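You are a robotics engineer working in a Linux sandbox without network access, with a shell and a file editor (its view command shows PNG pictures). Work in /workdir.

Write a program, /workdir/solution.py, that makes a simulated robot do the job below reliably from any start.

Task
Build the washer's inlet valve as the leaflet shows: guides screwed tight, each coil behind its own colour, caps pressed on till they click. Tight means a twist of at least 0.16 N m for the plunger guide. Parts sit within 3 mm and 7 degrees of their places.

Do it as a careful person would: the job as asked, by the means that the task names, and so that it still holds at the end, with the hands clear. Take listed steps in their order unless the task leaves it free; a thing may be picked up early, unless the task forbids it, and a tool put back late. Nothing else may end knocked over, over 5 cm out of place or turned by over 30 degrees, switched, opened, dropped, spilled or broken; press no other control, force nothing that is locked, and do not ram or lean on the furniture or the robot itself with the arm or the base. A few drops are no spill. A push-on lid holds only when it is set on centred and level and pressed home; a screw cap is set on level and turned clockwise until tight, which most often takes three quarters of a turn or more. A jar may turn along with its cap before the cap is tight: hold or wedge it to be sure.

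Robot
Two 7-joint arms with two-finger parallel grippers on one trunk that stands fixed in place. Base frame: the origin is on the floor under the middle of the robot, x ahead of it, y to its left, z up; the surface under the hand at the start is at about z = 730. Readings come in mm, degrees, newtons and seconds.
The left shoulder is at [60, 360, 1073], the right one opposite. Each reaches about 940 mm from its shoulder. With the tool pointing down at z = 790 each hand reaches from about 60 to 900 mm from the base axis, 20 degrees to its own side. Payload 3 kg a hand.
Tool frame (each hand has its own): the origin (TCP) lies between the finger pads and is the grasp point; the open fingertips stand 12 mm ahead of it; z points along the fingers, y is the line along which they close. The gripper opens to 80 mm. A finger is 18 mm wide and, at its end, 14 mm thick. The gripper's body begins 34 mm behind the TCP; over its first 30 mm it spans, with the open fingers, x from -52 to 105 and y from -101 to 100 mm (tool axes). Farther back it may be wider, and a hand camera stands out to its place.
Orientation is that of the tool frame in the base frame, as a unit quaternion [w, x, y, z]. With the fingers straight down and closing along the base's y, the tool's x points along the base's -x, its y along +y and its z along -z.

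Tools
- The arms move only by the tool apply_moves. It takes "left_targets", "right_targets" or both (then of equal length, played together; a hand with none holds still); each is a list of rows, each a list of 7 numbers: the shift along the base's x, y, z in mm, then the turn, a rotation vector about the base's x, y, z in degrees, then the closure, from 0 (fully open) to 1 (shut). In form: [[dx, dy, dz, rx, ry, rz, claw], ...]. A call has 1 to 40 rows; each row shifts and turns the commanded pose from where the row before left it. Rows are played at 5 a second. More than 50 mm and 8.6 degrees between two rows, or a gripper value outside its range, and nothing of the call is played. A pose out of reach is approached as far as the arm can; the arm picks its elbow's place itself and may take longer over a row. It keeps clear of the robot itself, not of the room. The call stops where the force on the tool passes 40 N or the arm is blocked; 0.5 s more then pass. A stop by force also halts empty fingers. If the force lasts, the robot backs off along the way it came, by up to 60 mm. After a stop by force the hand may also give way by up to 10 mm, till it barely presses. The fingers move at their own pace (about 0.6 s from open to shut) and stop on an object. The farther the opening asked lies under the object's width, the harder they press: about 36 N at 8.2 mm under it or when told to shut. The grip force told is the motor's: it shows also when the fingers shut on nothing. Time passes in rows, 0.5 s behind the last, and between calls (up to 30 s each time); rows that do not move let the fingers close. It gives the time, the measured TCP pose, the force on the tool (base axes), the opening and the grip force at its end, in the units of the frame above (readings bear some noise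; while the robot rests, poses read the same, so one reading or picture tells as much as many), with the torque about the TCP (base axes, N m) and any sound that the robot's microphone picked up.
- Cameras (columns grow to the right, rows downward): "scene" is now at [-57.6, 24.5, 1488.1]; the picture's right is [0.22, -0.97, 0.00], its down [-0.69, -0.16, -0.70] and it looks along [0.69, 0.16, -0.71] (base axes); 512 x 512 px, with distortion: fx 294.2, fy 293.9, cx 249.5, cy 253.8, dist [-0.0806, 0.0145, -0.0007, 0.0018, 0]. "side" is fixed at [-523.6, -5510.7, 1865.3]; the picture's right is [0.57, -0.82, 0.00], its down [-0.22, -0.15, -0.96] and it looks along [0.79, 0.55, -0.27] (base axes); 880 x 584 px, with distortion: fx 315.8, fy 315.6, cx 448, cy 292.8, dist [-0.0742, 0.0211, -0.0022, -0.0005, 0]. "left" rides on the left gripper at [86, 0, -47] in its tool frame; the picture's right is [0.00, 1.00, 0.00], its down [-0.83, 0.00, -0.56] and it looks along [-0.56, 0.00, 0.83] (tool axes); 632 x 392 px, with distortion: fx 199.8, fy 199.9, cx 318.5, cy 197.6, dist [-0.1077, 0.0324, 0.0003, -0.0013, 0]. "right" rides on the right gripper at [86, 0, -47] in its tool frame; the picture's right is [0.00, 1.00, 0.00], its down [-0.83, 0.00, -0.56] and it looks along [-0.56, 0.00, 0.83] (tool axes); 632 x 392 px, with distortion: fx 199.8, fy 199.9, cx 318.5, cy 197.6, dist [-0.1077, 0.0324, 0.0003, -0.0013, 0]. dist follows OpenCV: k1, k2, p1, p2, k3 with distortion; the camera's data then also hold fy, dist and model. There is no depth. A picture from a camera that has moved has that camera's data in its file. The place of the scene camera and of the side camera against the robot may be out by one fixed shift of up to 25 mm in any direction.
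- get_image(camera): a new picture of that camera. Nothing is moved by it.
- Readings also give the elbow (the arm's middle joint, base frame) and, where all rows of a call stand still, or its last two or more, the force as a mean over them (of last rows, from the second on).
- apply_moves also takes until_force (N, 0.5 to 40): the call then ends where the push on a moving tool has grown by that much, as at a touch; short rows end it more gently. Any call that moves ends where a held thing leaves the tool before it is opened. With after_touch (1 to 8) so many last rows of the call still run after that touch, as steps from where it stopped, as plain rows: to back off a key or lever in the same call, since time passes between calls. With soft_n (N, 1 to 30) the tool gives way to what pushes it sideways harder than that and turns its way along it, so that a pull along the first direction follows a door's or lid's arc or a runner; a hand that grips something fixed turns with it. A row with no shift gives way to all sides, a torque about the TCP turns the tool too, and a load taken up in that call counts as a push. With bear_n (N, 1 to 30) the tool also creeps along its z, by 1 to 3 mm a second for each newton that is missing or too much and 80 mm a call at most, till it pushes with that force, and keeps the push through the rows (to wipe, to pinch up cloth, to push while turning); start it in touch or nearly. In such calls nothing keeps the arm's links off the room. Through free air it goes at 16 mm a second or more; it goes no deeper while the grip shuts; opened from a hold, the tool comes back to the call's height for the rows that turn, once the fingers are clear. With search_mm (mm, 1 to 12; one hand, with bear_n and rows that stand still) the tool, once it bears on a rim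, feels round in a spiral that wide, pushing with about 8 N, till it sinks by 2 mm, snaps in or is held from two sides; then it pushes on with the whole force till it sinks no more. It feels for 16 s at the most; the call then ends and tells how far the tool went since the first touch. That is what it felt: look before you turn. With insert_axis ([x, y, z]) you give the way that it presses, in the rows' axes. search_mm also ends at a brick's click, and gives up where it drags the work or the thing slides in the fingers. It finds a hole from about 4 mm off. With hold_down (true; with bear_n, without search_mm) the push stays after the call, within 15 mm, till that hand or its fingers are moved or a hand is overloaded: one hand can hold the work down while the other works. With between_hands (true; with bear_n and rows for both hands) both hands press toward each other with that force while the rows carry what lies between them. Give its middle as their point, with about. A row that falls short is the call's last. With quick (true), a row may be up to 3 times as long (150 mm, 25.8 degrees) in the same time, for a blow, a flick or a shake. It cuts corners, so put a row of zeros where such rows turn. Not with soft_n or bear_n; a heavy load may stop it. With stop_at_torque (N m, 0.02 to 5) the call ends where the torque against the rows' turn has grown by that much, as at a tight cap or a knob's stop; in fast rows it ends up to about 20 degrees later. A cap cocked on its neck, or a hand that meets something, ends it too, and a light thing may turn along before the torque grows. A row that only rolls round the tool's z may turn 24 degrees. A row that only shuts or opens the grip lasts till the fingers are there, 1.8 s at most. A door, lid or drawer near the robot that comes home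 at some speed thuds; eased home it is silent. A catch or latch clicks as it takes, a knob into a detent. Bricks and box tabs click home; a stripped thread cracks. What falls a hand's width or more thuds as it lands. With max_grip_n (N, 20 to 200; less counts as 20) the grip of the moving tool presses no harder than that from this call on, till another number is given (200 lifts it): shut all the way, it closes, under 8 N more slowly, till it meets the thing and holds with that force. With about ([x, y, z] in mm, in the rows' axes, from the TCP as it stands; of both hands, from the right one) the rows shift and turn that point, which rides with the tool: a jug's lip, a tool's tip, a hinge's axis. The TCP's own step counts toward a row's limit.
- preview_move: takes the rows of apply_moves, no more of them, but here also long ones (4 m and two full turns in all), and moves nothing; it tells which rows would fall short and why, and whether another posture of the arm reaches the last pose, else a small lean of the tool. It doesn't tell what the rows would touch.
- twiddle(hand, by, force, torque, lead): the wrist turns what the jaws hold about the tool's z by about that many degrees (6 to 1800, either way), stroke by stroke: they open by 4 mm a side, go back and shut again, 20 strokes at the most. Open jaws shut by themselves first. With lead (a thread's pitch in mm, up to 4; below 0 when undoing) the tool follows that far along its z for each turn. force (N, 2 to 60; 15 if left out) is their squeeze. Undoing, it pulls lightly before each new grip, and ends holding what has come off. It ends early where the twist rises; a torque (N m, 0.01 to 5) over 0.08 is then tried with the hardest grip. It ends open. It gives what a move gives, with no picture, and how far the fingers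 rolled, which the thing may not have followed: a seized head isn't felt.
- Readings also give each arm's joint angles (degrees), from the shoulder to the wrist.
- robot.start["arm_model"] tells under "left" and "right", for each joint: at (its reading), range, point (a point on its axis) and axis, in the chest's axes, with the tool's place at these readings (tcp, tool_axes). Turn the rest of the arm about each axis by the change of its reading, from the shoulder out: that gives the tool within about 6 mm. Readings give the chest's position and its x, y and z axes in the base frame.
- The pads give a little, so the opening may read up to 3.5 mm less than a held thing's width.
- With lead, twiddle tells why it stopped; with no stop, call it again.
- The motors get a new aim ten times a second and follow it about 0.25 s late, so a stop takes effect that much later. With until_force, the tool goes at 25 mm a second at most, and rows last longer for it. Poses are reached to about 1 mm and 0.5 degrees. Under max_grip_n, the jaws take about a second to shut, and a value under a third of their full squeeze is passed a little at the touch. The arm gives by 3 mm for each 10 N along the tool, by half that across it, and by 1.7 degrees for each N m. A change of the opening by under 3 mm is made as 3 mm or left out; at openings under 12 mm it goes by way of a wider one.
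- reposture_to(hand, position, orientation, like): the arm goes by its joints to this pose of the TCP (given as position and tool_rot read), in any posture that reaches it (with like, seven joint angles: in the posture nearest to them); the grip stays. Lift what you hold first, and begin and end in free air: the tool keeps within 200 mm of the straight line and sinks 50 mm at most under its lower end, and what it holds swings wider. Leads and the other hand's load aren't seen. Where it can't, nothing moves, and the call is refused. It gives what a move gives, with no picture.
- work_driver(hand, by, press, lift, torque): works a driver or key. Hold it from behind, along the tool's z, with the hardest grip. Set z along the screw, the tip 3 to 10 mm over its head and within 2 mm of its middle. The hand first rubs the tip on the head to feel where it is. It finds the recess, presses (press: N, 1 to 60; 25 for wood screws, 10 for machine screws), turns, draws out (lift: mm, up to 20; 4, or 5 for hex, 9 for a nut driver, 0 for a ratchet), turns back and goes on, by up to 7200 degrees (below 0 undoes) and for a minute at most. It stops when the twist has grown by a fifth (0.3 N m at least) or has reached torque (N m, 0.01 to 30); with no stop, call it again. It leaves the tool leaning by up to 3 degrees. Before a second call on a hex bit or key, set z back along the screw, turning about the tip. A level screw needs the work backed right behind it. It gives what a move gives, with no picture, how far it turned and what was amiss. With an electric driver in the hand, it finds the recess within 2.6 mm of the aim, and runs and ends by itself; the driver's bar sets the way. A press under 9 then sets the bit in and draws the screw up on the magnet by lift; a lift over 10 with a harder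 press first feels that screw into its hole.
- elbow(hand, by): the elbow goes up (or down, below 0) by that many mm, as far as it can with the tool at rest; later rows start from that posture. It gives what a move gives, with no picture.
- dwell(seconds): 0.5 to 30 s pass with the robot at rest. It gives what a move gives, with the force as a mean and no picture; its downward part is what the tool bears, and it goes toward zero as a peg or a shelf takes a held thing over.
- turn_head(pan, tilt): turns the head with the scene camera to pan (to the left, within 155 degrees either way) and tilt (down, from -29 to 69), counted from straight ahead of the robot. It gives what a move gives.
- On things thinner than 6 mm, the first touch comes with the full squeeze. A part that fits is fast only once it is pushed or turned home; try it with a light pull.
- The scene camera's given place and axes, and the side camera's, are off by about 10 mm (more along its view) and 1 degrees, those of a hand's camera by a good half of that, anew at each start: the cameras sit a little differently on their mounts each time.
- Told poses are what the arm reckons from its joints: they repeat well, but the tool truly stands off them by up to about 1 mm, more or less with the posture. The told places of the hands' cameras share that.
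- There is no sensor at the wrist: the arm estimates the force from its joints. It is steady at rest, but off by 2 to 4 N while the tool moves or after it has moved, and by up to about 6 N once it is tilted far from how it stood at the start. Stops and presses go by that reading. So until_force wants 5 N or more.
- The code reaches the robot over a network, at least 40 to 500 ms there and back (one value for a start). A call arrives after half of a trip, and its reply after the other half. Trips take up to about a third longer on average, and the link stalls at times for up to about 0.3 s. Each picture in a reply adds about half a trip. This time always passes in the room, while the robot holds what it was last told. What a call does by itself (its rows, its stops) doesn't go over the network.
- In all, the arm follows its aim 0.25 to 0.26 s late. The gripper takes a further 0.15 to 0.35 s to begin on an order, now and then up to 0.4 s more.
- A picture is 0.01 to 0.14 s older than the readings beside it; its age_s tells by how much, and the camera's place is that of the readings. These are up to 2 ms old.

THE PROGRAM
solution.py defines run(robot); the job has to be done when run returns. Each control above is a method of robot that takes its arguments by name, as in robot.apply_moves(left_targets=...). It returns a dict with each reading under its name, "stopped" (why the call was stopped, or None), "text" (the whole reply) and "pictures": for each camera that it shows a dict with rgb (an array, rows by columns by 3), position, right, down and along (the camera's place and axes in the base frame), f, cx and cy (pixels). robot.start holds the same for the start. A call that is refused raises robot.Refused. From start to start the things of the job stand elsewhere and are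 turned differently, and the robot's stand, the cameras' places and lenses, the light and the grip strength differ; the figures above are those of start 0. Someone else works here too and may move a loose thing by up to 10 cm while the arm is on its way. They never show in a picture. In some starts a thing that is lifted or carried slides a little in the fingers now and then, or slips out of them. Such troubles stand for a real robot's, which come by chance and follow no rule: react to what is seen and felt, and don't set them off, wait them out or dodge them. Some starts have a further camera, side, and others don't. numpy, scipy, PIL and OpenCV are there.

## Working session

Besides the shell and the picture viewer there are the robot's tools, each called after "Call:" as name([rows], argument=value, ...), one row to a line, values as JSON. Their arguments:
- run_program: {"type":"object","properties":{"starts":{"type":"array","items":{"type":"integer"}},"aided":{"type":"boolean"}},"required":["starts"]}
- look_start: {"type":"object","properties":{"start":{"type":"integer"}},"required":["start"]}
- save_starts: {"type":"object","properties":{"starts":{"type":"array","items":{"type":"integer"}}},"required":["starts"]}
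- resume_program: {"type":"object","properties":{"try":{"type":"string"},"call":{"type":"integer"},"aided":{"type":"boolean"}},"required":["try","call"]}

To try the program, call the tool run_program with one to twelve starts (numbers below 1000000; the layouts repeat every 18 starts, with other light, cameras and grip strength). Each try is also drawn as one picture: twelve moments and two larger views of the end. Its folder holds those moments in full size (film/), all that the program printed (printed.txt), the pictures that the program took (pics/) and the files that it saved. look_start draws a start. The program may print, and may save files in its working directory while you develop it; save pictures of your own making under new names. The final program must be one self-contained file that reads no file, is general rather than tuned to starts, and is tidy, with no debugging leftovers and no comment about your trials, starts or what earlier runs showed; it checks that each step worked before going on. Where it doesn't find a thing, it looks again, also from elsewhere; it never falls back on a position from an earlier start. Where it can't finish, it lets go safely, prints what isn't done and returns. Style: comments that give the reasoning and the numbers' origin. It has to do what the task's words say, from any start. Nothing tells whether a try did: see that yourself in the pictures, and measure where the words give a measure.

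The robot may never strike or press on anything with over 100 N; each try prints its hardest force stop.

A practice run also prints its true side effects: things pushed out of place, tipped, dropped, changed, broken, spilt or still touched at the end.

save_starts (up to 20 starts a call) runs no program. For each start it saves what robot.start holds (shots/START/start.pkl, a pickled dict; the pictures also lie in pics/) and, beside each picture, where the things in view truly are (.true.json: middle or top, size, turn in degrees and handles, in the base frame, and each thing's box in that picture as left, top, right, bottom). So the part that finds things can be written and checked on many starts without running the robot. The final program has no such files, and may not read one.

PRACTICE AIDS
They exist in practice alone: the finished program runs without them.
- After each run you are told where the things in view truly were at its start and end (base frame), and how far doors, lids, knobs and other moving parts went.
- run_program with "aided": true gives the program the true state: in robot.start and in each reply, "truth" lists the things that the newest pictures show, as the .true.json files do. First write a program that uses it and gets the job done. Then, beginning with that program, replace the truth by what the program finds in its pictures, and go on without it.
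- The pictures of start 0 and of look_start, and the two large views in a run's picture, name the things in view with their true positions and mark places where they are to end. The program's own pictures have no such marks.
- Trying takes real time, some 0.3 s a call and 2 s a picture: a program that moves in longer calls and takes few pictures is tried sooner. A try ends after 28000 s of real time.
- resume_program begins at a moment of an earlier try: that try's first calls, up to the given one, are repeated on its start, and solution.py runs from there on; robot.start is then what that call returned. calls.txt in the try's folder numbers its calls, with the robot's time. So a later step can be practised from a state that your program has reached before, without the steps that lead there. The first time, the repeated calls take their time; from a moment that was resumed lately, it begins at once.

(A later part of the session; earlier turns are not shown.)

```bash
cd /workdir && cat src/h_job.py
```

```text
class Step:
    """One of the leaflet's steps, in the valve's frame.

    The heights are those of the part's foot: at home, where the hand takes it, where its seat
    guides it so that it may be let go, and where it meets the seat's rim or stem.
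    """

    def __init__(self, kind, x, y, home, set_on, guided, mouth):
        self.kind, self.home = kind, Thing(kind, (x, y, home + kind.height / 2))
        self.spot, self.slack, self.entry = np.array([x, y, set_on]), guided - set_on, mouth - set_on
        # How far it may stand over its home until it is made fast; the filter is a snug fit.
        self.proud = (guided if kind is FILTER else set_on) - home
        self.name = f"{kind.name} at the " + (
            "inlet" if x else next(colour for colour in SEATS if SEATS[colour] == y) + " seat")
        self.done, self.failures, self.snaps, self.presses = False, 0, 0, 0


# The guide's thread is three turns long.
THREAD, PITCH = 6.0, 2.0


def leaflet_steps():
    seats = SEATS.values()
    return ([Step(DIAPHRAGM, 0, y, 30, 30, 34, 38) for y in seats]
            + [Step(PLUNGER, 0, y, 41, 41, 46.5, 52) for y in seats]
            + [Step(GUIDE, 0, y, 30, 30 + THREAD, 44, 77) for y in seats]
            + [Step(COILS[colour], 0, y, 57, 57, 84, 92) for colour, y in SEATS.items()]
            + [Step(CAP, 0, y, 83.5, 84.5, 88.3, 92) for y in seats]
            + [Step(FILTER, INLET, 0, 14, 19, 33, 42)])


# Ways to picture a hand's half of the table: its turn, the eye's height, and the rows and columns
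# that it looks at. The later ones see behind things and farther out.
SWEEPS = [(0, 235, (-230, -100, 30), (90, 290)),
          (-80, 190, (-240, -80, 80), (30, 230, 430)),
          (80, 190, (-200, -40, 120), (0, 250, 500))]


class Job:
    def __init__(self, robot):
        self.robot, self.steps = robot, leaflet_steps()
        self.hands = [Hand(robot, "left"), Hand(robot, "right")]
        self.room, self.grip, self.troubles = None, None, (Failed, robot.Refused)

    # Looking

    def set_up(self):
        """Finds the valve and calibrates the cameras on it; gives the pictures taken."""
        views = [View(hand, self.robot.start["pictures"][hand.side]) for hand in self.hands]
        valve = spot_valve(views, BOARD_HEIGHT)
        # The hands start high over everything; moving along x keeps them apart.
        for hand, x in itertools.product(self.hands, (450, 300, 700)):
            if not valve:
                hand.go(hand.drawn_in(np.r_[x, hand.pose[1:]]))
                valve = spot_valve([hand.look()], BOARD_HEIGHT)
        if not valve:
            raise Failed("the valve body isn't in sight")
        self.room, views, middle = Room(valve, self.hands), [], valve.at([-25, 0, BLOCK])
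        for hand in self.hands:
            for aside, hand.opening in ((-60, 55), (60, 30)):
                views.append(self.room.look_at(hand, middle, hand.bearing(middle) + aside, 70, 175))
            views += self.sweep(hand, *SWEEPS[0])
        self.room = Room(calibrate(valve, self.hands, views), self.hands)
        return views

    def sweep(self, hand, yaw, height, rows, columns):
        hand.opening = 80
        points = [self.room.board.at([x, hand.sign * y, 0])
                  for i, y in enumerate(columns) for x in rows[::(-1) ** i]]
        return [self.room.look_at(hand, point, hand.sign * yaw, 0.4 * height, height)
                for point in points]

    def locate_valve(self, views, solids=()):
        """The valve stands loose on the board, and work on it shifts it by some millimetres."""
        room = self.room
        views = sorted(views, key=lambda view: np.linalg.norm(view.eye - room.valve.origin))[:4]
        valve = room.valve.shifted((room.board.origin - room.valve.origin) * UP)
        solids = room.solids() + list(solids)
        solids = solids[len(BOARD.solids) + len(VALVE.solids):]
        seen, score = measure(valve, views, solids, (2, 2, 1, 0, 0, 1), (8, 8, 0), (0, 0, 5))
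        if score < 0.45 and (valve := spot_valve(views, valve.origin[2])):
            seen, score = measure(valve, views, [], (2, 2, 1, 0, 0, 1), (12, 12, 0), (0, 0, 5))
        if score < 0.4:
            raise Failed("the valve body isn't where it was")
        room.valve = seen

    def search(self, views):
        """Finds the loose parts in the pictures; tells whether it is sure of all."""
        room = self.room
        cells = room.on_ground(room.board.at(grid((-268, 280, 3), (-590, 590, 3), 0)))
        wanted = [step.kind for step in self.steps if step not in room.fitted]
        room.loose = find_parts(wanted, cells, views, room)
        return sum(part.score * 0.7 ** room.tries(part) > 0.33 for part in room.loose) == len(wanted)

    def survey(self, views=None):
        """Looks over the table, and again from other sides while a part is missing or in doubt."""
        room, checked = self.room, []
        for sweep in SWEEPS:
            if not views or sweep is not SWEEPS[0]:
                views = (views or []) + [v for hand in self.hands for v in self.sweep(hand, *sweep)]
            if sweep is SWEEPS[0]:
                self.locate_valve(views)
                room.leaflet = find_leaflet(room.board, views)
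            for _ in range(3):
                sure = self.search(views)
                doubted = [part.origin for part in room.loose if part.score < 0.37 and all(
                    np.linalg.norm(part.origin - point) > 25 for point in checked)]
                if not doubted:
                    break
                checked += doubted
                views += [view for point in doubted for view in room.look_round(point, (-50, 50))]
            if sure:
                break

    def replace(self, old, *new):
        self.room.loose = [part for part in self.room.loose if part is not old] + list(new)

    def inspect(self, part):
        """Finds a part anew from near by: a lying one may roll, and a coil has to face one way."""
        room = self.room
        views = room.look_round(part.origin, (-70, 50, 170) if part.kind in COILS.values() else (-45, 45))
        cells = room.on_ground(part.origin + grid((-48, 48, 3), (-48, 48, 3), 0))
        others, solids = [other for other in room.loose if other is not part], room.solids(part)
        found = find_parts([part.kind], cells, views, room, others)
        if not found:
            room.tried.append(part)
            raise Failed(f"the {part.kind.name} isn't where it was")
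        seen = fit(found[0], views, solids, STANDING if found[0].tilt < 8 else LYING)
        if part.kind in COILS.values() and seen.tilt < 8:
            seen = turned_to_terminals(seen, views, solids)
        self.replace(part, seen)
        return seen

    def gauge(self, step, views):
        """How far the step's part stands over its place, or None if it isn't seen there.

        Edges alone won't do: an empty inlet has the filter's rim, and a guide's tube the cap's.
        """
        room = self.room
        home, = room.valve.bears([step.home])
        solids = room.solids(step)
        seen, score = measure(home.shifted(step.proud / 2 * UP), views, solids,
                              (0.4, 0.4, 2, 1.5, 1.5, 0), (0, 0, step.proud / 2 + 3))
        side = seen.at(coat(step.kind, range(0, 360, 15)))
        paint = np.hstack([Evidence(view, room).paint(view.pixels(side), step.kind.paint)[
            view.shows(side, solids + seen.solids)] for view in views])
        off = seen.origin - home.origin
        if (not len(paint) or score * painted(paint.mean()) < 0.26 or np.hypot(*off[:2]) > 2
                or seen.tilt > 5 or off[2] > step.proud + 2.5):
            return None
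        # On the valve, the outlet pipes behind the terminals score nearly as high as these.
        if step.kind in COILS.values() and len(views) > 1:
            if abs(wrap(turned_to_terminals(seen, views, solids, 0.3).yaw - home.yaw)) > 5:
                return None
        return off[2]

    def look_near(self, step):
        """Pictures of a step's place from two sides; a coil's terminals only show from behind."""
        asides = (60, 170) if step.kind in COILS.values() else (-45, 45)
        return self.room.look_round(self.room.valve.at(step.home.origin), asides, 60)

    def confirm(self, step, views):
        """Checks a part on the valve in the given pictures; in doubt, in near ones from two sides."""
        room = self.room
        self.locate_valve(views)
        height = self.gauge(step, views)
        if height is None:
            views = self.look_near(step)
            self.locate_valve(views)
            height = self.gauge(step, views)
        if height is None:
            room.fitted.pop(step, None)
            step.done = False
            raise Failed(f"the {step.name} isn't in its place")
        room.fitted[step] = step.home.shifted(min(max(height, 0), step.proud) * UP)
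        return height

    def review(self, steps):
        """Sees which of these steps' parts are on the valve; a guide hides what is under it."""
        room = self.room
        views = room.look_round(room.valve.at(BLOCK * UP), (-50, 50, 170), 70, 130)
        for step in reversed(steps):
            hid = step.kind in (DIAPHRAGM, PLUNGER) and any(
                over.kind is GUIDE and over.spot[1] == step.spot[1] for over in room.fitted)
            if not hid:
                with contextlib.suppress(Failed):
                    self.confirm(step, views)

    # Handling

    def take(self, part, grip):
        """Takes a part. The jaws centre it along their line; across that, a side view has to."""
        hand, room, name = grip.hand, self.room, part.kind.name
        hand.opening = min(grip.span + grip.play, 80)
        aside = grip.pose[3] + (90 if grip.pose[3] < hand.bearing(part.origin) else -90)
        views = [room.look_at(hand, part.origin, aside, 75, 95)]
        room.travel(hand, raised(grip.pose, 42))
        views.append(hand.look())
        seen, _ = measure(grip.part, views, room.solids(part), (1, 1, 1, 0, 0, 0), (4, 4, 0))
        if match(seen, views[1:], room.solids(part)) < 0.25:
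            raise Failed(f"the {name} isn't where it was")
        shift = (seen.origin - grip.part.origin) * [1, 1, 0]
        grip.pose[:3] += shift
        grip.part = grip.part.shifted(shift)
        hand.ease_to(raised(grip.pose, 26))
        if not hand.feel_to(grip.pose):
            raise Failed(f"the fingers met something beside the {name}")
        grip.take_at(hand.pose)
        hand.jaws(0, max_grip_n=200)
        if not grip.holds():
            raise Failed(f"the jaws didn't close on the {name}")
        self.replace(part)
        room.tried.remove(part)
        self.grip = grip

    def check_hold(self, grip, view):
        """Allows for a part that has slid down in the fingers, if by more than the 1.5 mm scatter."""
        part = grip.held.moved(view.position, view.axes)
        seen, score = measure(part, [view], [], (0, 0, 2, 0, 0, 0), (0, 0, 10))
        if not grip.holds() or score < 0.25:
            raise Failed(f"the {part.kind.name} has slipped")
        if seen.origin[2] < part.origin[2] - 1.5:
            grip.held = grip.held.shifted((seen.origin - part.origin) @ view.axes)

    def let_go(self, rise):
        grip, self.grip = self.grip, None
        grip.hand.jaws(grip.width + grip.play)
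        grip.hand.go(raised(grip.hand.pose, rise))

    def set_down(self, place):
        """Sets the held part on the board, by touch."""
        grip, hand, (spot, tilt, _) = self.grip, self.grip.hand, place
        end = grip.pose_for(*place)
        self.room.travel(hand, raised(end, 24), grip.held)
        hand.ease_to(raised(end, 12))
        hand.feel_to(raised(end, -1), 1.2, 6)
        down = grip.held.moved(hand.position, hand.axes)
        self.let_go(45)
        axes = down.axes if tilt else turn(z=down.yaw)
        self.room.loose.append(Thing(down.kind, spot + down.kind.rest_height(abs(tilt)) * UP, axes))

    def shift(self, part):
        """Stands a part up in the open, or at least lays it there.

        Near the board, the hand may not be able to turn it all the way; from half the angle at
        which it would topple, it drops onto its foot by itself.
        """
        planner, spots = Planner(self.room, part), list(self.room.free_spots(part))
        toppling = np.degrees(np.arctan2(part.kind.cylinders[0, 0], part.kind.height / 2))
        for tilt in (0, toppling / 4, toppling / 2, 90):
            if move := planner.move(spots, {-tilt, tilt}):
                self.take(part, move[0])
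                return self.set_down(move[1])
        raise Failed(f"the {part.kind.name} is out of reach")

    def fetch(self, step):
        """Takes a part for the step, in a grip that can set it in; gives the yaw for that."""
        room, spot = self.room, self.room.valve.at(step.spot)
        facing = room.valve.yaw if step.kind in COILS.values() else None
        for shifts in range(5):
            parts = [part for part in room.loose if part.kind is step.kind]
            if not parts:
                raise Failed(f"no {step.kind.name} is in sight")
            part = min(parts, key=lambda p: (room.tries(p), p.tilt >= 8, np.linalg.norm(p.origin - spot)))
            if shifts or part.tilt >= 8 or facing is not None:
                part = self.inspect(part)
            room.tried.append(part)
            if part.tilt < 8 and (move := Planner(room, part).move([spot], facing=facing, lean=20)):
                grip, (_, _, yaw) = move
                self.take(part, grip)
                return yaw
            self.shift(part)
        raise Failed(f"the {step.kind.name} can't be brought to its place")

    def mount(self, step):
        room = self.room
        yaw = self.fetch(step) - room.valve.yaw
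        grip, hand = self.grip, self.grip.hand

        def end():
            return grip.pose_for(room.valve.at(step.spot), 0, room.valve.yaw + yaw)

        def stuck():
            return hand.pose[2] - end()[2] > step.slack

        step.snaps = self.snaps()
        room.travel(hand, raised(end(), step.entry + 18), grip.held)
        view = hand.look()
        self.check_hold(grip, view)
        self.locate_valve([view], grip.held.moved(hand.position, hand.axes).solids)
        hand.ease_to(raised(end(), step.entry + 4))
        # A firm touch on the rim would tip the part in the fingers.
        hand.feel_to(end(), 1.2, 6)
        if stuck():
            hand.feel_round()
        if hand.pose[2] > end()[2] + 1 and not stuck():
            hand.feel_to(np.r_[hand.pose[:2], end()[2:]], 1.2, 12)
        if stuck():
            raise Failed(f"the {step.name} didn't go in")
        self.let_go(step.entry + 25)
        room.fitted[step] = step.home.shifted(step.proud * UP)
        self.confirm(step, self.look_near(step) if step.kind in COILS.values() else [hand.look()])

    # Fastening

    def proud(self, step):
        return self.room.fitted[step].origin[2] - step.home.origin[2]

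    def spin(self, step, angle):
        """Runs a guide down by its tube, which slips in the lightest grip once the seal is met."""
        radius, _, top = GUIDE.cylinders[1]
        point = self.room.valve.at(step.home.origin + (top - 7) * UP)
        hand, run = self.room.stroke(point, 2 * radius + 10, 240)
        hand.opening = 2 * radius + 10

        def poses():
            # The hand follows the thread down and leans on it with 0.5 mm, under 2 N.
            left = [angle - 40 - (run[0][3] - pose[3]) for pose in run]
            return [raised(pose, np.clip(PITCH * a / 360, 0, THREAD) - 0.5) for pose, a in zip(run, left)]

        self.room.travel(hand, raised(poses()[0], 34))
        hand.ease_to(raised(poses()[0], 20))
        if not hand.feel_to(poses()[0]):
            raise Failed(f"the fingers met something beside the {step.name}")
        while True:
            run = run[:int(angle // 8) + 2]
            hand.jaws(0, max_grip_n=20)
            if abs(hand.gap - 2 * radius) > 3:
                raise Failed(f"the jaws didn't close on the {step.name}")
            if hand.play(poses())["stopped"]:
                raise Failed(f"the hand was stopped at the {step.name}")
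            hand.jaws(2 * radius + 10)
            angle -= run[0][3] - run[-1][3]
            if angle < 8:
                break
            hand.go(poses()[0])
        hand.go(raised(hand.pose, 30))
        return self.confirm(step, [hand.look()])

    def tighten(self, step):
        """Turns a guide by its nut, and tells whether the twist rose to 0.22 N m.

        The reading wanders by up to 0.1 N m, and the seal takes about 13 degrees to squeeze. So
        22 more follow; the nut slips in the lightest grip at 0.4 N m, which spares the thread.
        """
        radius, _, top = GUIDE.cylinders[0]
        point = self.room.valve.at(step.home.origin + (top + 7) * UP)
        hand, run = self.room.stroke(point, 2 * radius + 8, 64)
        hand.opening = 2 * radius + 8
        self.room.travel(hand, raised(run[0], 30))
        hand.ease_to(raised(run[0], 16))
        if not hand.feel_to(run[0]):
            raise Failed(f"the fingers met something beside the {step.name}")
        hand.jaws(0, max_grip_n=20)
        way = between(run[0], run[-1], turn_step=2)
        tight = abs(hand.gap - 2 * radius) < 3 and "torque" in str(
            hand.play(way[:-11], stop_at_torque=0.22)["stopped"])
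        if tight:
            hand.play([pose for pose in way if pose[3] < hand.pose[3]][:11])
        hand.jaws(2 * radius + 8)
        hand.go(raised(hand.pose, 50))
        return self.confirm(step, [hand.look()]) < 2.5 and tight

    def screw(self, step):
        height = self.proud(step)
        # A guide that has just been set on needs its whole thread; a picture is less exact.
        angle = 360 * (THREAD if height > THREAD - 1.5 else height) / PITCH + 40
        for _ in range(4):
            height = self.spin(step, angle)
            if height < 2 and self.tighten(step):
                return
            angle = 360 * np.clip(height, 0, THREAD) / PITCH + 120
        raise Failed(f"the {step.name} doesn't get tight")

    def snaps(self):
        return sum(hand.snaps for hand in self.hands)

    def press(self, step):
        """Presses a cap or the filter home with the shut fingertips; push fits take up to 25 N."""
        top, proud = self.room.valve.at(step.home.origin + step.kind.height / 2 * UP), self.proud(step)
        hand, (pose,) = self.room.stroke(top + (TIP + proud + 5) * UP, 0, 0)
        # Of a leaning hand, the tips' lower edge goes over the middle.
        pose[:3] = top - tool_axes(pose) @ [-9 * np.sign(pose[4]), 0, TIP]
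        hand.opening = 0
        self.room.travel(hand, raised(pose, proud + 18))
        hand.ease_to(raised(pose, proud + 4))
        step.presses += 1
        for force in (28, 35) if step.kind is CAP else (15, 28):
            hand.play(between(hand.pose, raised(pose, -18), 1)[:40], until_force=force)
            home = self.snaps() > step.snaps if step.kind is CAP else hand.pose[2] < pose[2] + 1
            if home:
                break
        hand.go(raised(hand.pose, 12))
        hand.opening = 40
        hand.go(raised(hand.pose, 25))
        if self.confirm(step, [hand.look()]) > 2 or not home:
            raise Failed(f"the {step.name} didn't go home")

    # The whole

    def free_hands(self):
        """Sets a held part down in the open, or else where it was, and lifts the hands clear."""
        grip = self.grip
        if grip and grip.holds():
            with contextlib.suppress(*self.troubles):
                planner = Planner(self.room, grip.part)
                if place := planner.way_down(grip, list(self.room.free_spots(grip.part))):
                    self.set_down(place)
        if self.grip and grip.holds():
            self.room.travel(grip.hand, raised(grip.pose, 25), grip.held)
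            grip.hand.feel_to(grip.pose, 1.2, 6)
        self.grip = None
        for hand in self.hands:
            if not hand.resting():
                hand.jaws(hand.opening or hand.gap + 10)
                hand.go(raised(hand.pose, 50))

    def perform(self, step):
        for hand in self.hands:
            if hand.crooked():
                self.room.park(hand)
        if step not in self.room.fitted:
            self.mount(step)
        if step.kind is GUIDE:
            self.screw(step)
        if step.kind in (CAP, FILTER):
            self.press(step)
        step.done = True

    def pending(self):
        """The first step that is open. Nothing rests on a cap, so one that won't click is left."""
        return next((step for step in self.steps if not step.done
                     and (step.presses < 3 or step not in self.room.fitted)), None)

    def work(self):
        """Goes through the steps; after any failure, it takes stock of the valve and the table."""
        views, shaken = self.set_up(), False
        self.survey(views)
        while (step := self.pending()) and step.failures < 7:
            try:
                if shaken:
                    self.free_hands()
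                    self.review([other for other in self.steps if other in (step, *self.room.fitted)])
                    self.survey()
                else:
                    self.perform(step)
                    if not self.pending():
                        self.review(self.steps)
                shaken = False
            except self.troubles as trouble:
                print(f"{step.name}: {trouble}")
                step.failures += 1
                shaken = True

    def withdraw(self):
        self.free_hands()
        for hand in self.hands:
            self.room.park(hand)


def run(robot):
    job = Job(robot)
    for stage in (job.work, job.withdraw):
        try:
            if job.room or stage == job.work:
                stage()
        except job.troubles as trouble:
            print(f"Stopped: {trouble}")
    left = [step.name for step in job.steps if not step.done]
    print("Not done: " + ", ".join(left) if left else "The valve is built.")
```

```bash
cd /workdir && cat src/a_geometry.py src/b_hand.py
```

```text
import contextlib
import functools
import itertools

import cv2
import numpy as np
from scipy.ndimage import median_filter
from scipy.spatial.transform import Rotation

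UP = np.array([0.0, 0.0, 1.0])
FINGERS_DOWN = np.diag([-1.0, 1.0, -1.0])


def turn(x=0.0, y=0.0, z=0.0):
    """Matrix of a rotation vector in degrees."""
    return cv2.Rodrigues(np.radians([x, y, z]))[0]


def grid(*ranges):
    """All points of a grid; each range is one value or (first, last, step)."""
    lines = [np.arange(r[0], r[1] + r[2] / 2, r[2]) if np.ndim(r) else [r] for r in ranges]
    return np.stack(np.meshgrid(*lines, indexing="ij"), -1).reshape(-1, len(ranges)).astype(float)


def unit(v):
    return v / (np.linalg.norm(v, axis=-1, keepdims=True) + 1e-12)


def wrap(angle):
    return (angle + 180.0) % 360.0 - 180.0


def heading(v):
    return float(np.degrees(np.arctan2(v[1], v[0])))


def axes_along(axis):
    """Axes whose z is the given one, reached from upright by the shortest turn."""
    tip = np.degrees(np.arccos(np.clip(axis[2], -1, 1)))
    return turn(*(tip * turn(z=heading(axis))[:, 1]))


class Solid:
    """A box (three half sizes) or a cylinder along its z (radius, half height)."""

    def __init__(self, centre, half, axes=np.eye(3)):
        self.centre, self.half, self.axes = np.array(centre, float), np.array(half, float), axes

    def moved(self, origin, axes):
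        return Solid(origin + axes @ self.centre, self.half, axes @ self.axes)

    def grown(self, by):
        return Solid(self.centre, self.half + by, self.axes)

    def distance(self, points):
        """Distance of points from the surface, below 0 inside."""
        p = np.abs((points - self.centre) @ self.axes)
        if len(self.half) == 2:
            p = np.stack([np.hypot(p[..., 0], p[..., 1]), p[..., 2]], -1)
        p = p - self.half
        return np.linalg.norm(np.maximum(p, 0), axis=-1) + np.minimum(p.max(-1), 0)

    def points(self, step):
        """Points all over the surface."""
        def span(half):
            return np.linspace(-half, half, int(2 * half / step) + 2)
        if len(self.half) == 3:
            p = np.stack(np.meshgrid(*map(span, self.half)), -1).reshape(-1, 3)
            p = p[np.isclose(np.abs(p), self.half).any(1)]
        else:
            p = np.vstack([ring(self.half[0], z, step)[:, :3] for z in span(self.half[1])])
        return self.centre + p @ self.axes.T

    def hides(self, points, eye, shrink=0.3):
        """Whether the sight lines pass through it; shrunk, so that its own outline stays seen."""
        p, d = (points - self.centre) @ self.axes, (eye - points) @ self.axes + 1e-9
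        half = self.half - shrink
        flat = slice(0, 3) if len(half) == 3 else slice(-1, None)
        a, b = (-half[flat] - p[:, flat]) / d[:, flat], (half[flat] - p[:, flat]) / d[:, flat]
        first = np.maximum(np.minimum(a, b).max(1), 0)
        last = np.minimum(np.maximum(a, b).min(1), 1)
        if len(half) == 3:
            return first < last
        p, d = p[:, :2], d[:, :2]
        nearest = np.clip(-(p * d).sum(1) / (d * d).sum(1), first, last)
        return (first < last) & (np.linalg.norm(p + nearest[:, None] * d, axis=1) < half[0])


def box(x0, x1, y0, y1, z0, z1):
    low, high = np.array([x0, y0, z0], float), np.array([x1, y1, z1], float)
    return Solid((low + high) / 2, np.abs(high - low) / 2)


def cylinder(radius, z0, z1, x=0.0, y=0.0):
    return Solid((x, y, (z0 + z1) / 2), (radius, (z1 - z0) / 2))


def hidden(points, eye, solids):
    covered = np.zeros(len(points), bool)
    for solid in solids:
        covered |= solid.hides(points, eye)
    return covered


def clear(points, solids):
    """Whether no point lies inside a solid."""
    low, high = points.min(0), points.max(0)
    for solid in solids:
        size = np.linalg.norm(solid.half)
        if np.linalg.norm(np.clip(solid.centre, low, high) - solid.centre) < size:
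            if solid.distance(points).min() < 0:
                return False
    return True


# An outline is an array of rows: a point on an edge, then the edge's direction there.

def line(a, b, step):
    a, b = np.array(a, float), np.array(b, float)
    n = max(2, int(np.linalg.norm(b - a) / step))
    share = (np.arange(n) + 0.8) / (n + 0.6)
    return np.c_[a + share[:, None] * (b - a), np.tile(unit(b - a), (n, 1))]


def ring(radius, z, step, x=0.0, y=0.0):
    t = np.linspace(0, 2 * np.pi, max(10, int(2 * np.pi * radius / step)), endpoint=False)
    c, s = np.cos(t), np.sin(t)
    return np.c_[x + radius * c, y + radius * s, z + 0 * t, -s, c, 0 * t]


def rectangle(x0, x1, y0, y1, z, step):
    corners = [(x0, y0, z), (x1, y0, z), (x1, y1, z), (x0, y1, z)]
    return np.vstack([line(corners[i - 1], corners[i], step) for i in range(4)])


def placed(outline, origin, axes):
    return np.c_[origin + outline[:, :3] @ axes.T, outline[:, 3:] @ axes.T]


class Shape:
    """The solids of a thing, and those of its edges that show well in pictures."""

    def __init__(self, name, solids, edges):
        self.name, self.solids, self.edges = name, solids, np.vstack(edges)

    def outline(self, eye):
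        return self.edges[~hidden(self.edges[:, :3], eye, self.solids)]


class Thing:
    """A shape at a place. A part's z runs from foot to top, a coil's x toward its terminals."""

    def __init__(self, kind, origin, axes=np.eye(3)):
        self.kind, self.origin, self.axes = kind, np.array(origin, float), axes
        self.axis, self.yaw = axes[:, 2], heading(axes[:, 0])
        self.tilt = float(np.degrees(np.arccos(np.clip(self.axis[2], -1, 1))))

    def solids(self):
        return self.bears(self.kind.solids)

    def at(self, points):
        """Points of its own frame, told in the outer one."""
        return self.origin + np.asarray(points) @ self.axes.T

    def bears(self, items):
        """Solids or things of its own frame, told in the outer one."""
        return [item.moved(self.origin, self.axes) for item in items]

    def moved(self, origin, axes):
        return Thing(self.kind, origin + axes @ self.origin, axes @ self.axes)

    def shifted(self, shift, spin=np.eye(3)):
        return Thing(self.kind, self.origin + shift, spin @ self.axes)

    def outline(self, eye):
        return placed(self.kind.outline((eye - self.origin) @ self.axes), self.origin, self.axes)


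def solids_of(things):
    return [solid for thing in things for solid in thing.solids]


class Failed(Exception):
    """A step didn't work; the caller may look again and try once more."""


# A pose is [x, y, z, yaw, pitch]. The jaws always close along a level line, so that they keep an
# upright part upright. At yaw 0 the camera is on the robot's side; pitch above 0 raises it.

def tool_axes(pose):
    return turn(z=pose[3]) @ turn(y=pose[4]) @ FINGERS_DOWN


def raised(pose, by):
    return pose + [0, 0, by, 0, 0]


def between(a, b, step=40.0, turn_step=7.8):
    """Poses from a (left out) to b, within a row's limits of 50 mm and 8.6 degrees."""
    d = np.subtract(b, a)
    n = int(np.ceil(max(np.linalg.norm(d[:3]) / step, np.hypot(*d[3:]) / turn_step, 1e-6)))
    return [a + d * (i + 1) / n for i in range(n)]


class Hand:
    """One arm with its gripper and camera."""

    # From arm_model: the wrist lies 207 mm behind the TCP and 88 mm aside, and upper arm plus
    # forearm stretch to 719 mm.
    WRIST_BEHIND, WRIST_ASIDE, STRETCH = 207.0, 88.0, 712.0
    # The joints at the place of rest with the elbow up, the same for both arms.
    UPRIGHT = [-20, 10, -2, 125, 1, 45, -23]

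    def __init__(self, robot, side):
        self.robot, self.side = robot, side
        self.sign = 1 if side == "left" else -1
        arm = robot.start["arm_model"][side]
        self.shoulder = np.add(robot.start["chest position"], arm["point"][0])
        self.roll_range = np.sort(self.sign * np.array(arm["range"][6]))
        # The camera in the tool frame, as the task gives it; calibration corrects both.
        self.eye = np.array([86.0, 0.0, -47.0])
        self.eye_axes = np.array([[0, -0.827, -0.562], [1, 0, 0], [0, -0.562, 0.827]])
        self.opening, self.snaps = 80.0, 0
        # Over the table, and out of the other arm's way, which wouldn't avoid this one's camera.
        self.rest = np.array([560.0, self.sign * 570, 950, 0, 0])
        self.read(robot.start)
        self.aim = self.position, self.axes

    def read(self, reply):
        self.reply = reply
        self.snaps += any(sound in reply["text"] for sound in ("heard: snap", "heard: click"))
        self.position = np.array(reply[self.side + "_position"], float)
        w, x, y, z = reply[self.side + "_tool_rot"]
        self.axes = Rotation.from_quat([x, y, z, w]).as_matrix()
        self.gap = reply[self.side + "_finger_gap"]
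        self.joints = reply[self.side + "_joint angles"]
        # The last joint tells which of the equal yaws, 360 degrees apart, the wrist is wound to.
        wound = self.bearing(self.position) + self.sign * self.joints[6]
        yaw = wound + wrap(heading(self.axes[:, 1]) - 90 - wound)
        fingers = turn(z=-yaw) @ self.axes[:, 2]
        self.pose = np.r_[self.position, yaw, np.degrees(np.arctan2(-fingers[0], -fingers[2]))]

    def bearing(self, point):
        return heading(point[:2] - self.shoulder[:2])

    def stretch(self, pose):
        """Distance from the shoulder to the wrist, with the wrist set off toward the shoulder."""
        fingers = tool_axes(pose)[:, 2]
        arm = pose[:3] - self.WRIST_BEHIND * fingers - self.shoulder
        along = arm @ fingers
        return np.hypot(along, np.linalg.norm(arm - along * fingers) - self.WRIST_ASIDE)

    def may_turn(self, point, yaw):
        """25 degrees of the last joint are left for the elbow's drift."""
        return self.roll_range[0] + 25 < yaw - self.bearing(point) < self.roll_range[1] - 25

    def may_reach(self, pose, slack=0.0):
        """A quick estimate, to spare most questions to the robot."""
        return self.may_turn(pose, pose[3]) and self.stretch(pose) < self.STRETCH - slack

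    def reaches(self, *stops):
        """Asks the robot whether the arm can follow through these poses."""
        poses = [self.pose]
        for stop in stops:
            poses += between(poses[-1], stop, 150, 45)
        return "fall short" not in self.robot.preview_move(**self.rows(poses[1:])[0])["text"]

    def drawn_in(self, pose):
        """The pose, moved toward the shoulder until the arm is no longer stretched."""
        pose = np.array(pose, float)
        while self.stretch(pose) > self.STRETCH - 15:
            pose[:2] += 5 * unit(self.shoulder[:2] - pose[:2])
        return pose

    def rows(self, poses):
        """Rows from the aim through the poses, and the aim that they leave.

        The robot rounds each shift to 0.1 mm; rounding here keeps that from adding up.
        """
        (position, axes), rows = self.aim, []
        for pose in poses:
            shift = np.round(pose[:3] - position, 1)
            spin = Rotation.from_matrix(tool_axes(pose) @ axes.T).as_rotvec(degrees=True).round(2)
            rows.append([*map(float, np.r_[shift, spin]), 1 - self.opening / 80])
            position, axes = position + shift, turn(*spin) @ axes
        return {self.side + "_targets": rows}, (position, axes)

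    def play(self, poses, **options):
        """Rows add to the last aim; a stop or the end of reach resets that to the reading."""
        rows, aim = self.rows(poses)
        self.read(self.robot.apply_moves(**rows, **options))
        lost = self.reply["stopped"] or "out of reach" in self.reply["text"]
        self.aim = (self.position, self.axes) if lost else aim
        return self.reply

    def stay(self, count, **options):
        rows = {self.side + "_targets": [[0.0] * 6 + [1 - self.opening / 80]] * count}
        self.read(self.robot.apply_moves(**rows, **options))
        if self.reply["stopped"]:
            self.aim = self.position, self.axes

    def miss(self, pose):
        """How far the tool is from a pose; a degree counts as a millimetre."""
        return np.linalg.norm(self.pose - pose)

    def resting(self):
        return self.miss(self.rest) < 20

    def crooked(self):
        return abs(self.joints[2]) > 50

    def go(self, *stops):
        """Moves through the given poses in free air."""
        poses = [self.pose]
        for stop in stops:
            poses += between(poses[-1], stop)
        poses.append(poses[-1])
        for i in range(1, len(poses), 40):
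            if self.play(poses[i:i + 40])["stopped"]:
                raise Failed(f"the {self.side} hand was stopped on its way")

    def ease_to(self, pose):
        """A slow move through free air before fine work. It ends on the aim, so it renews that."""
        if self.miss(pose) > 60 or not self.feel_to(pose, slack=6):
            raise Failed(f"the {self.side} hand didn't arrive")
        self.aim = self.position, self.axes

    def feel_to(self, pose, step=4.0, force=10, slack=1.5):
        """Moves slowly and tells whether it got there without meeting anything.

        The force reading jumps by some newtons as the arm moves, so only two stops at one place
        are a touch. A stop takes effect 0.25 s late, which short steps make gentle.
        """
        for attempt in range(5):
            last, way = self.pose, between(self.pose, pose, step, 3)[:39]
            stopped = self.play(way + way[-1:], until_force=force)["stopped"]
            if self.miss(pose) < 1 or self.miss(way[-1]) < 6 and not stopped or attempt and self.miss(last) < 1:
                break
        return self.miss(pose) < slack

    def straighten(self):
        """Brings the elbow back up, at rest; it drifts aside when the hand passes near the trunk."""
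        self.read(self.robot.reposture_to(hand=self.side, position=list(map(float, self.rest[:3])),
                                          orientation=[0, 0, 1, 0], like=self.UPRIGHT))
        self.aim = self.position, self.axes

    def feel_round(self):
        """Feels for the hole under a held part.

        The push lasts after the call, with the aim 0.4 mm a newton deeper than the tool. It is
        taken back, or the hand would spring down when it opens.
        """
        self.stay(5, bear_n=8, search_mm=4, insert_axis=[0, 0, -1])
        self.aim = self.position - 0.4 * max(self.reply[self.side + "_force"][2], 0) * UP, self.axes
        self.play([self.pose] * 2)

    def jaws(self, opening, **options):
        self.opening = float(np.clip(opening, 0, 80))
        self.stay(3, **options)

    def look(self):
        return View(self, self.robot.get_image(camera=self.side)["pictures"][self.side])
```

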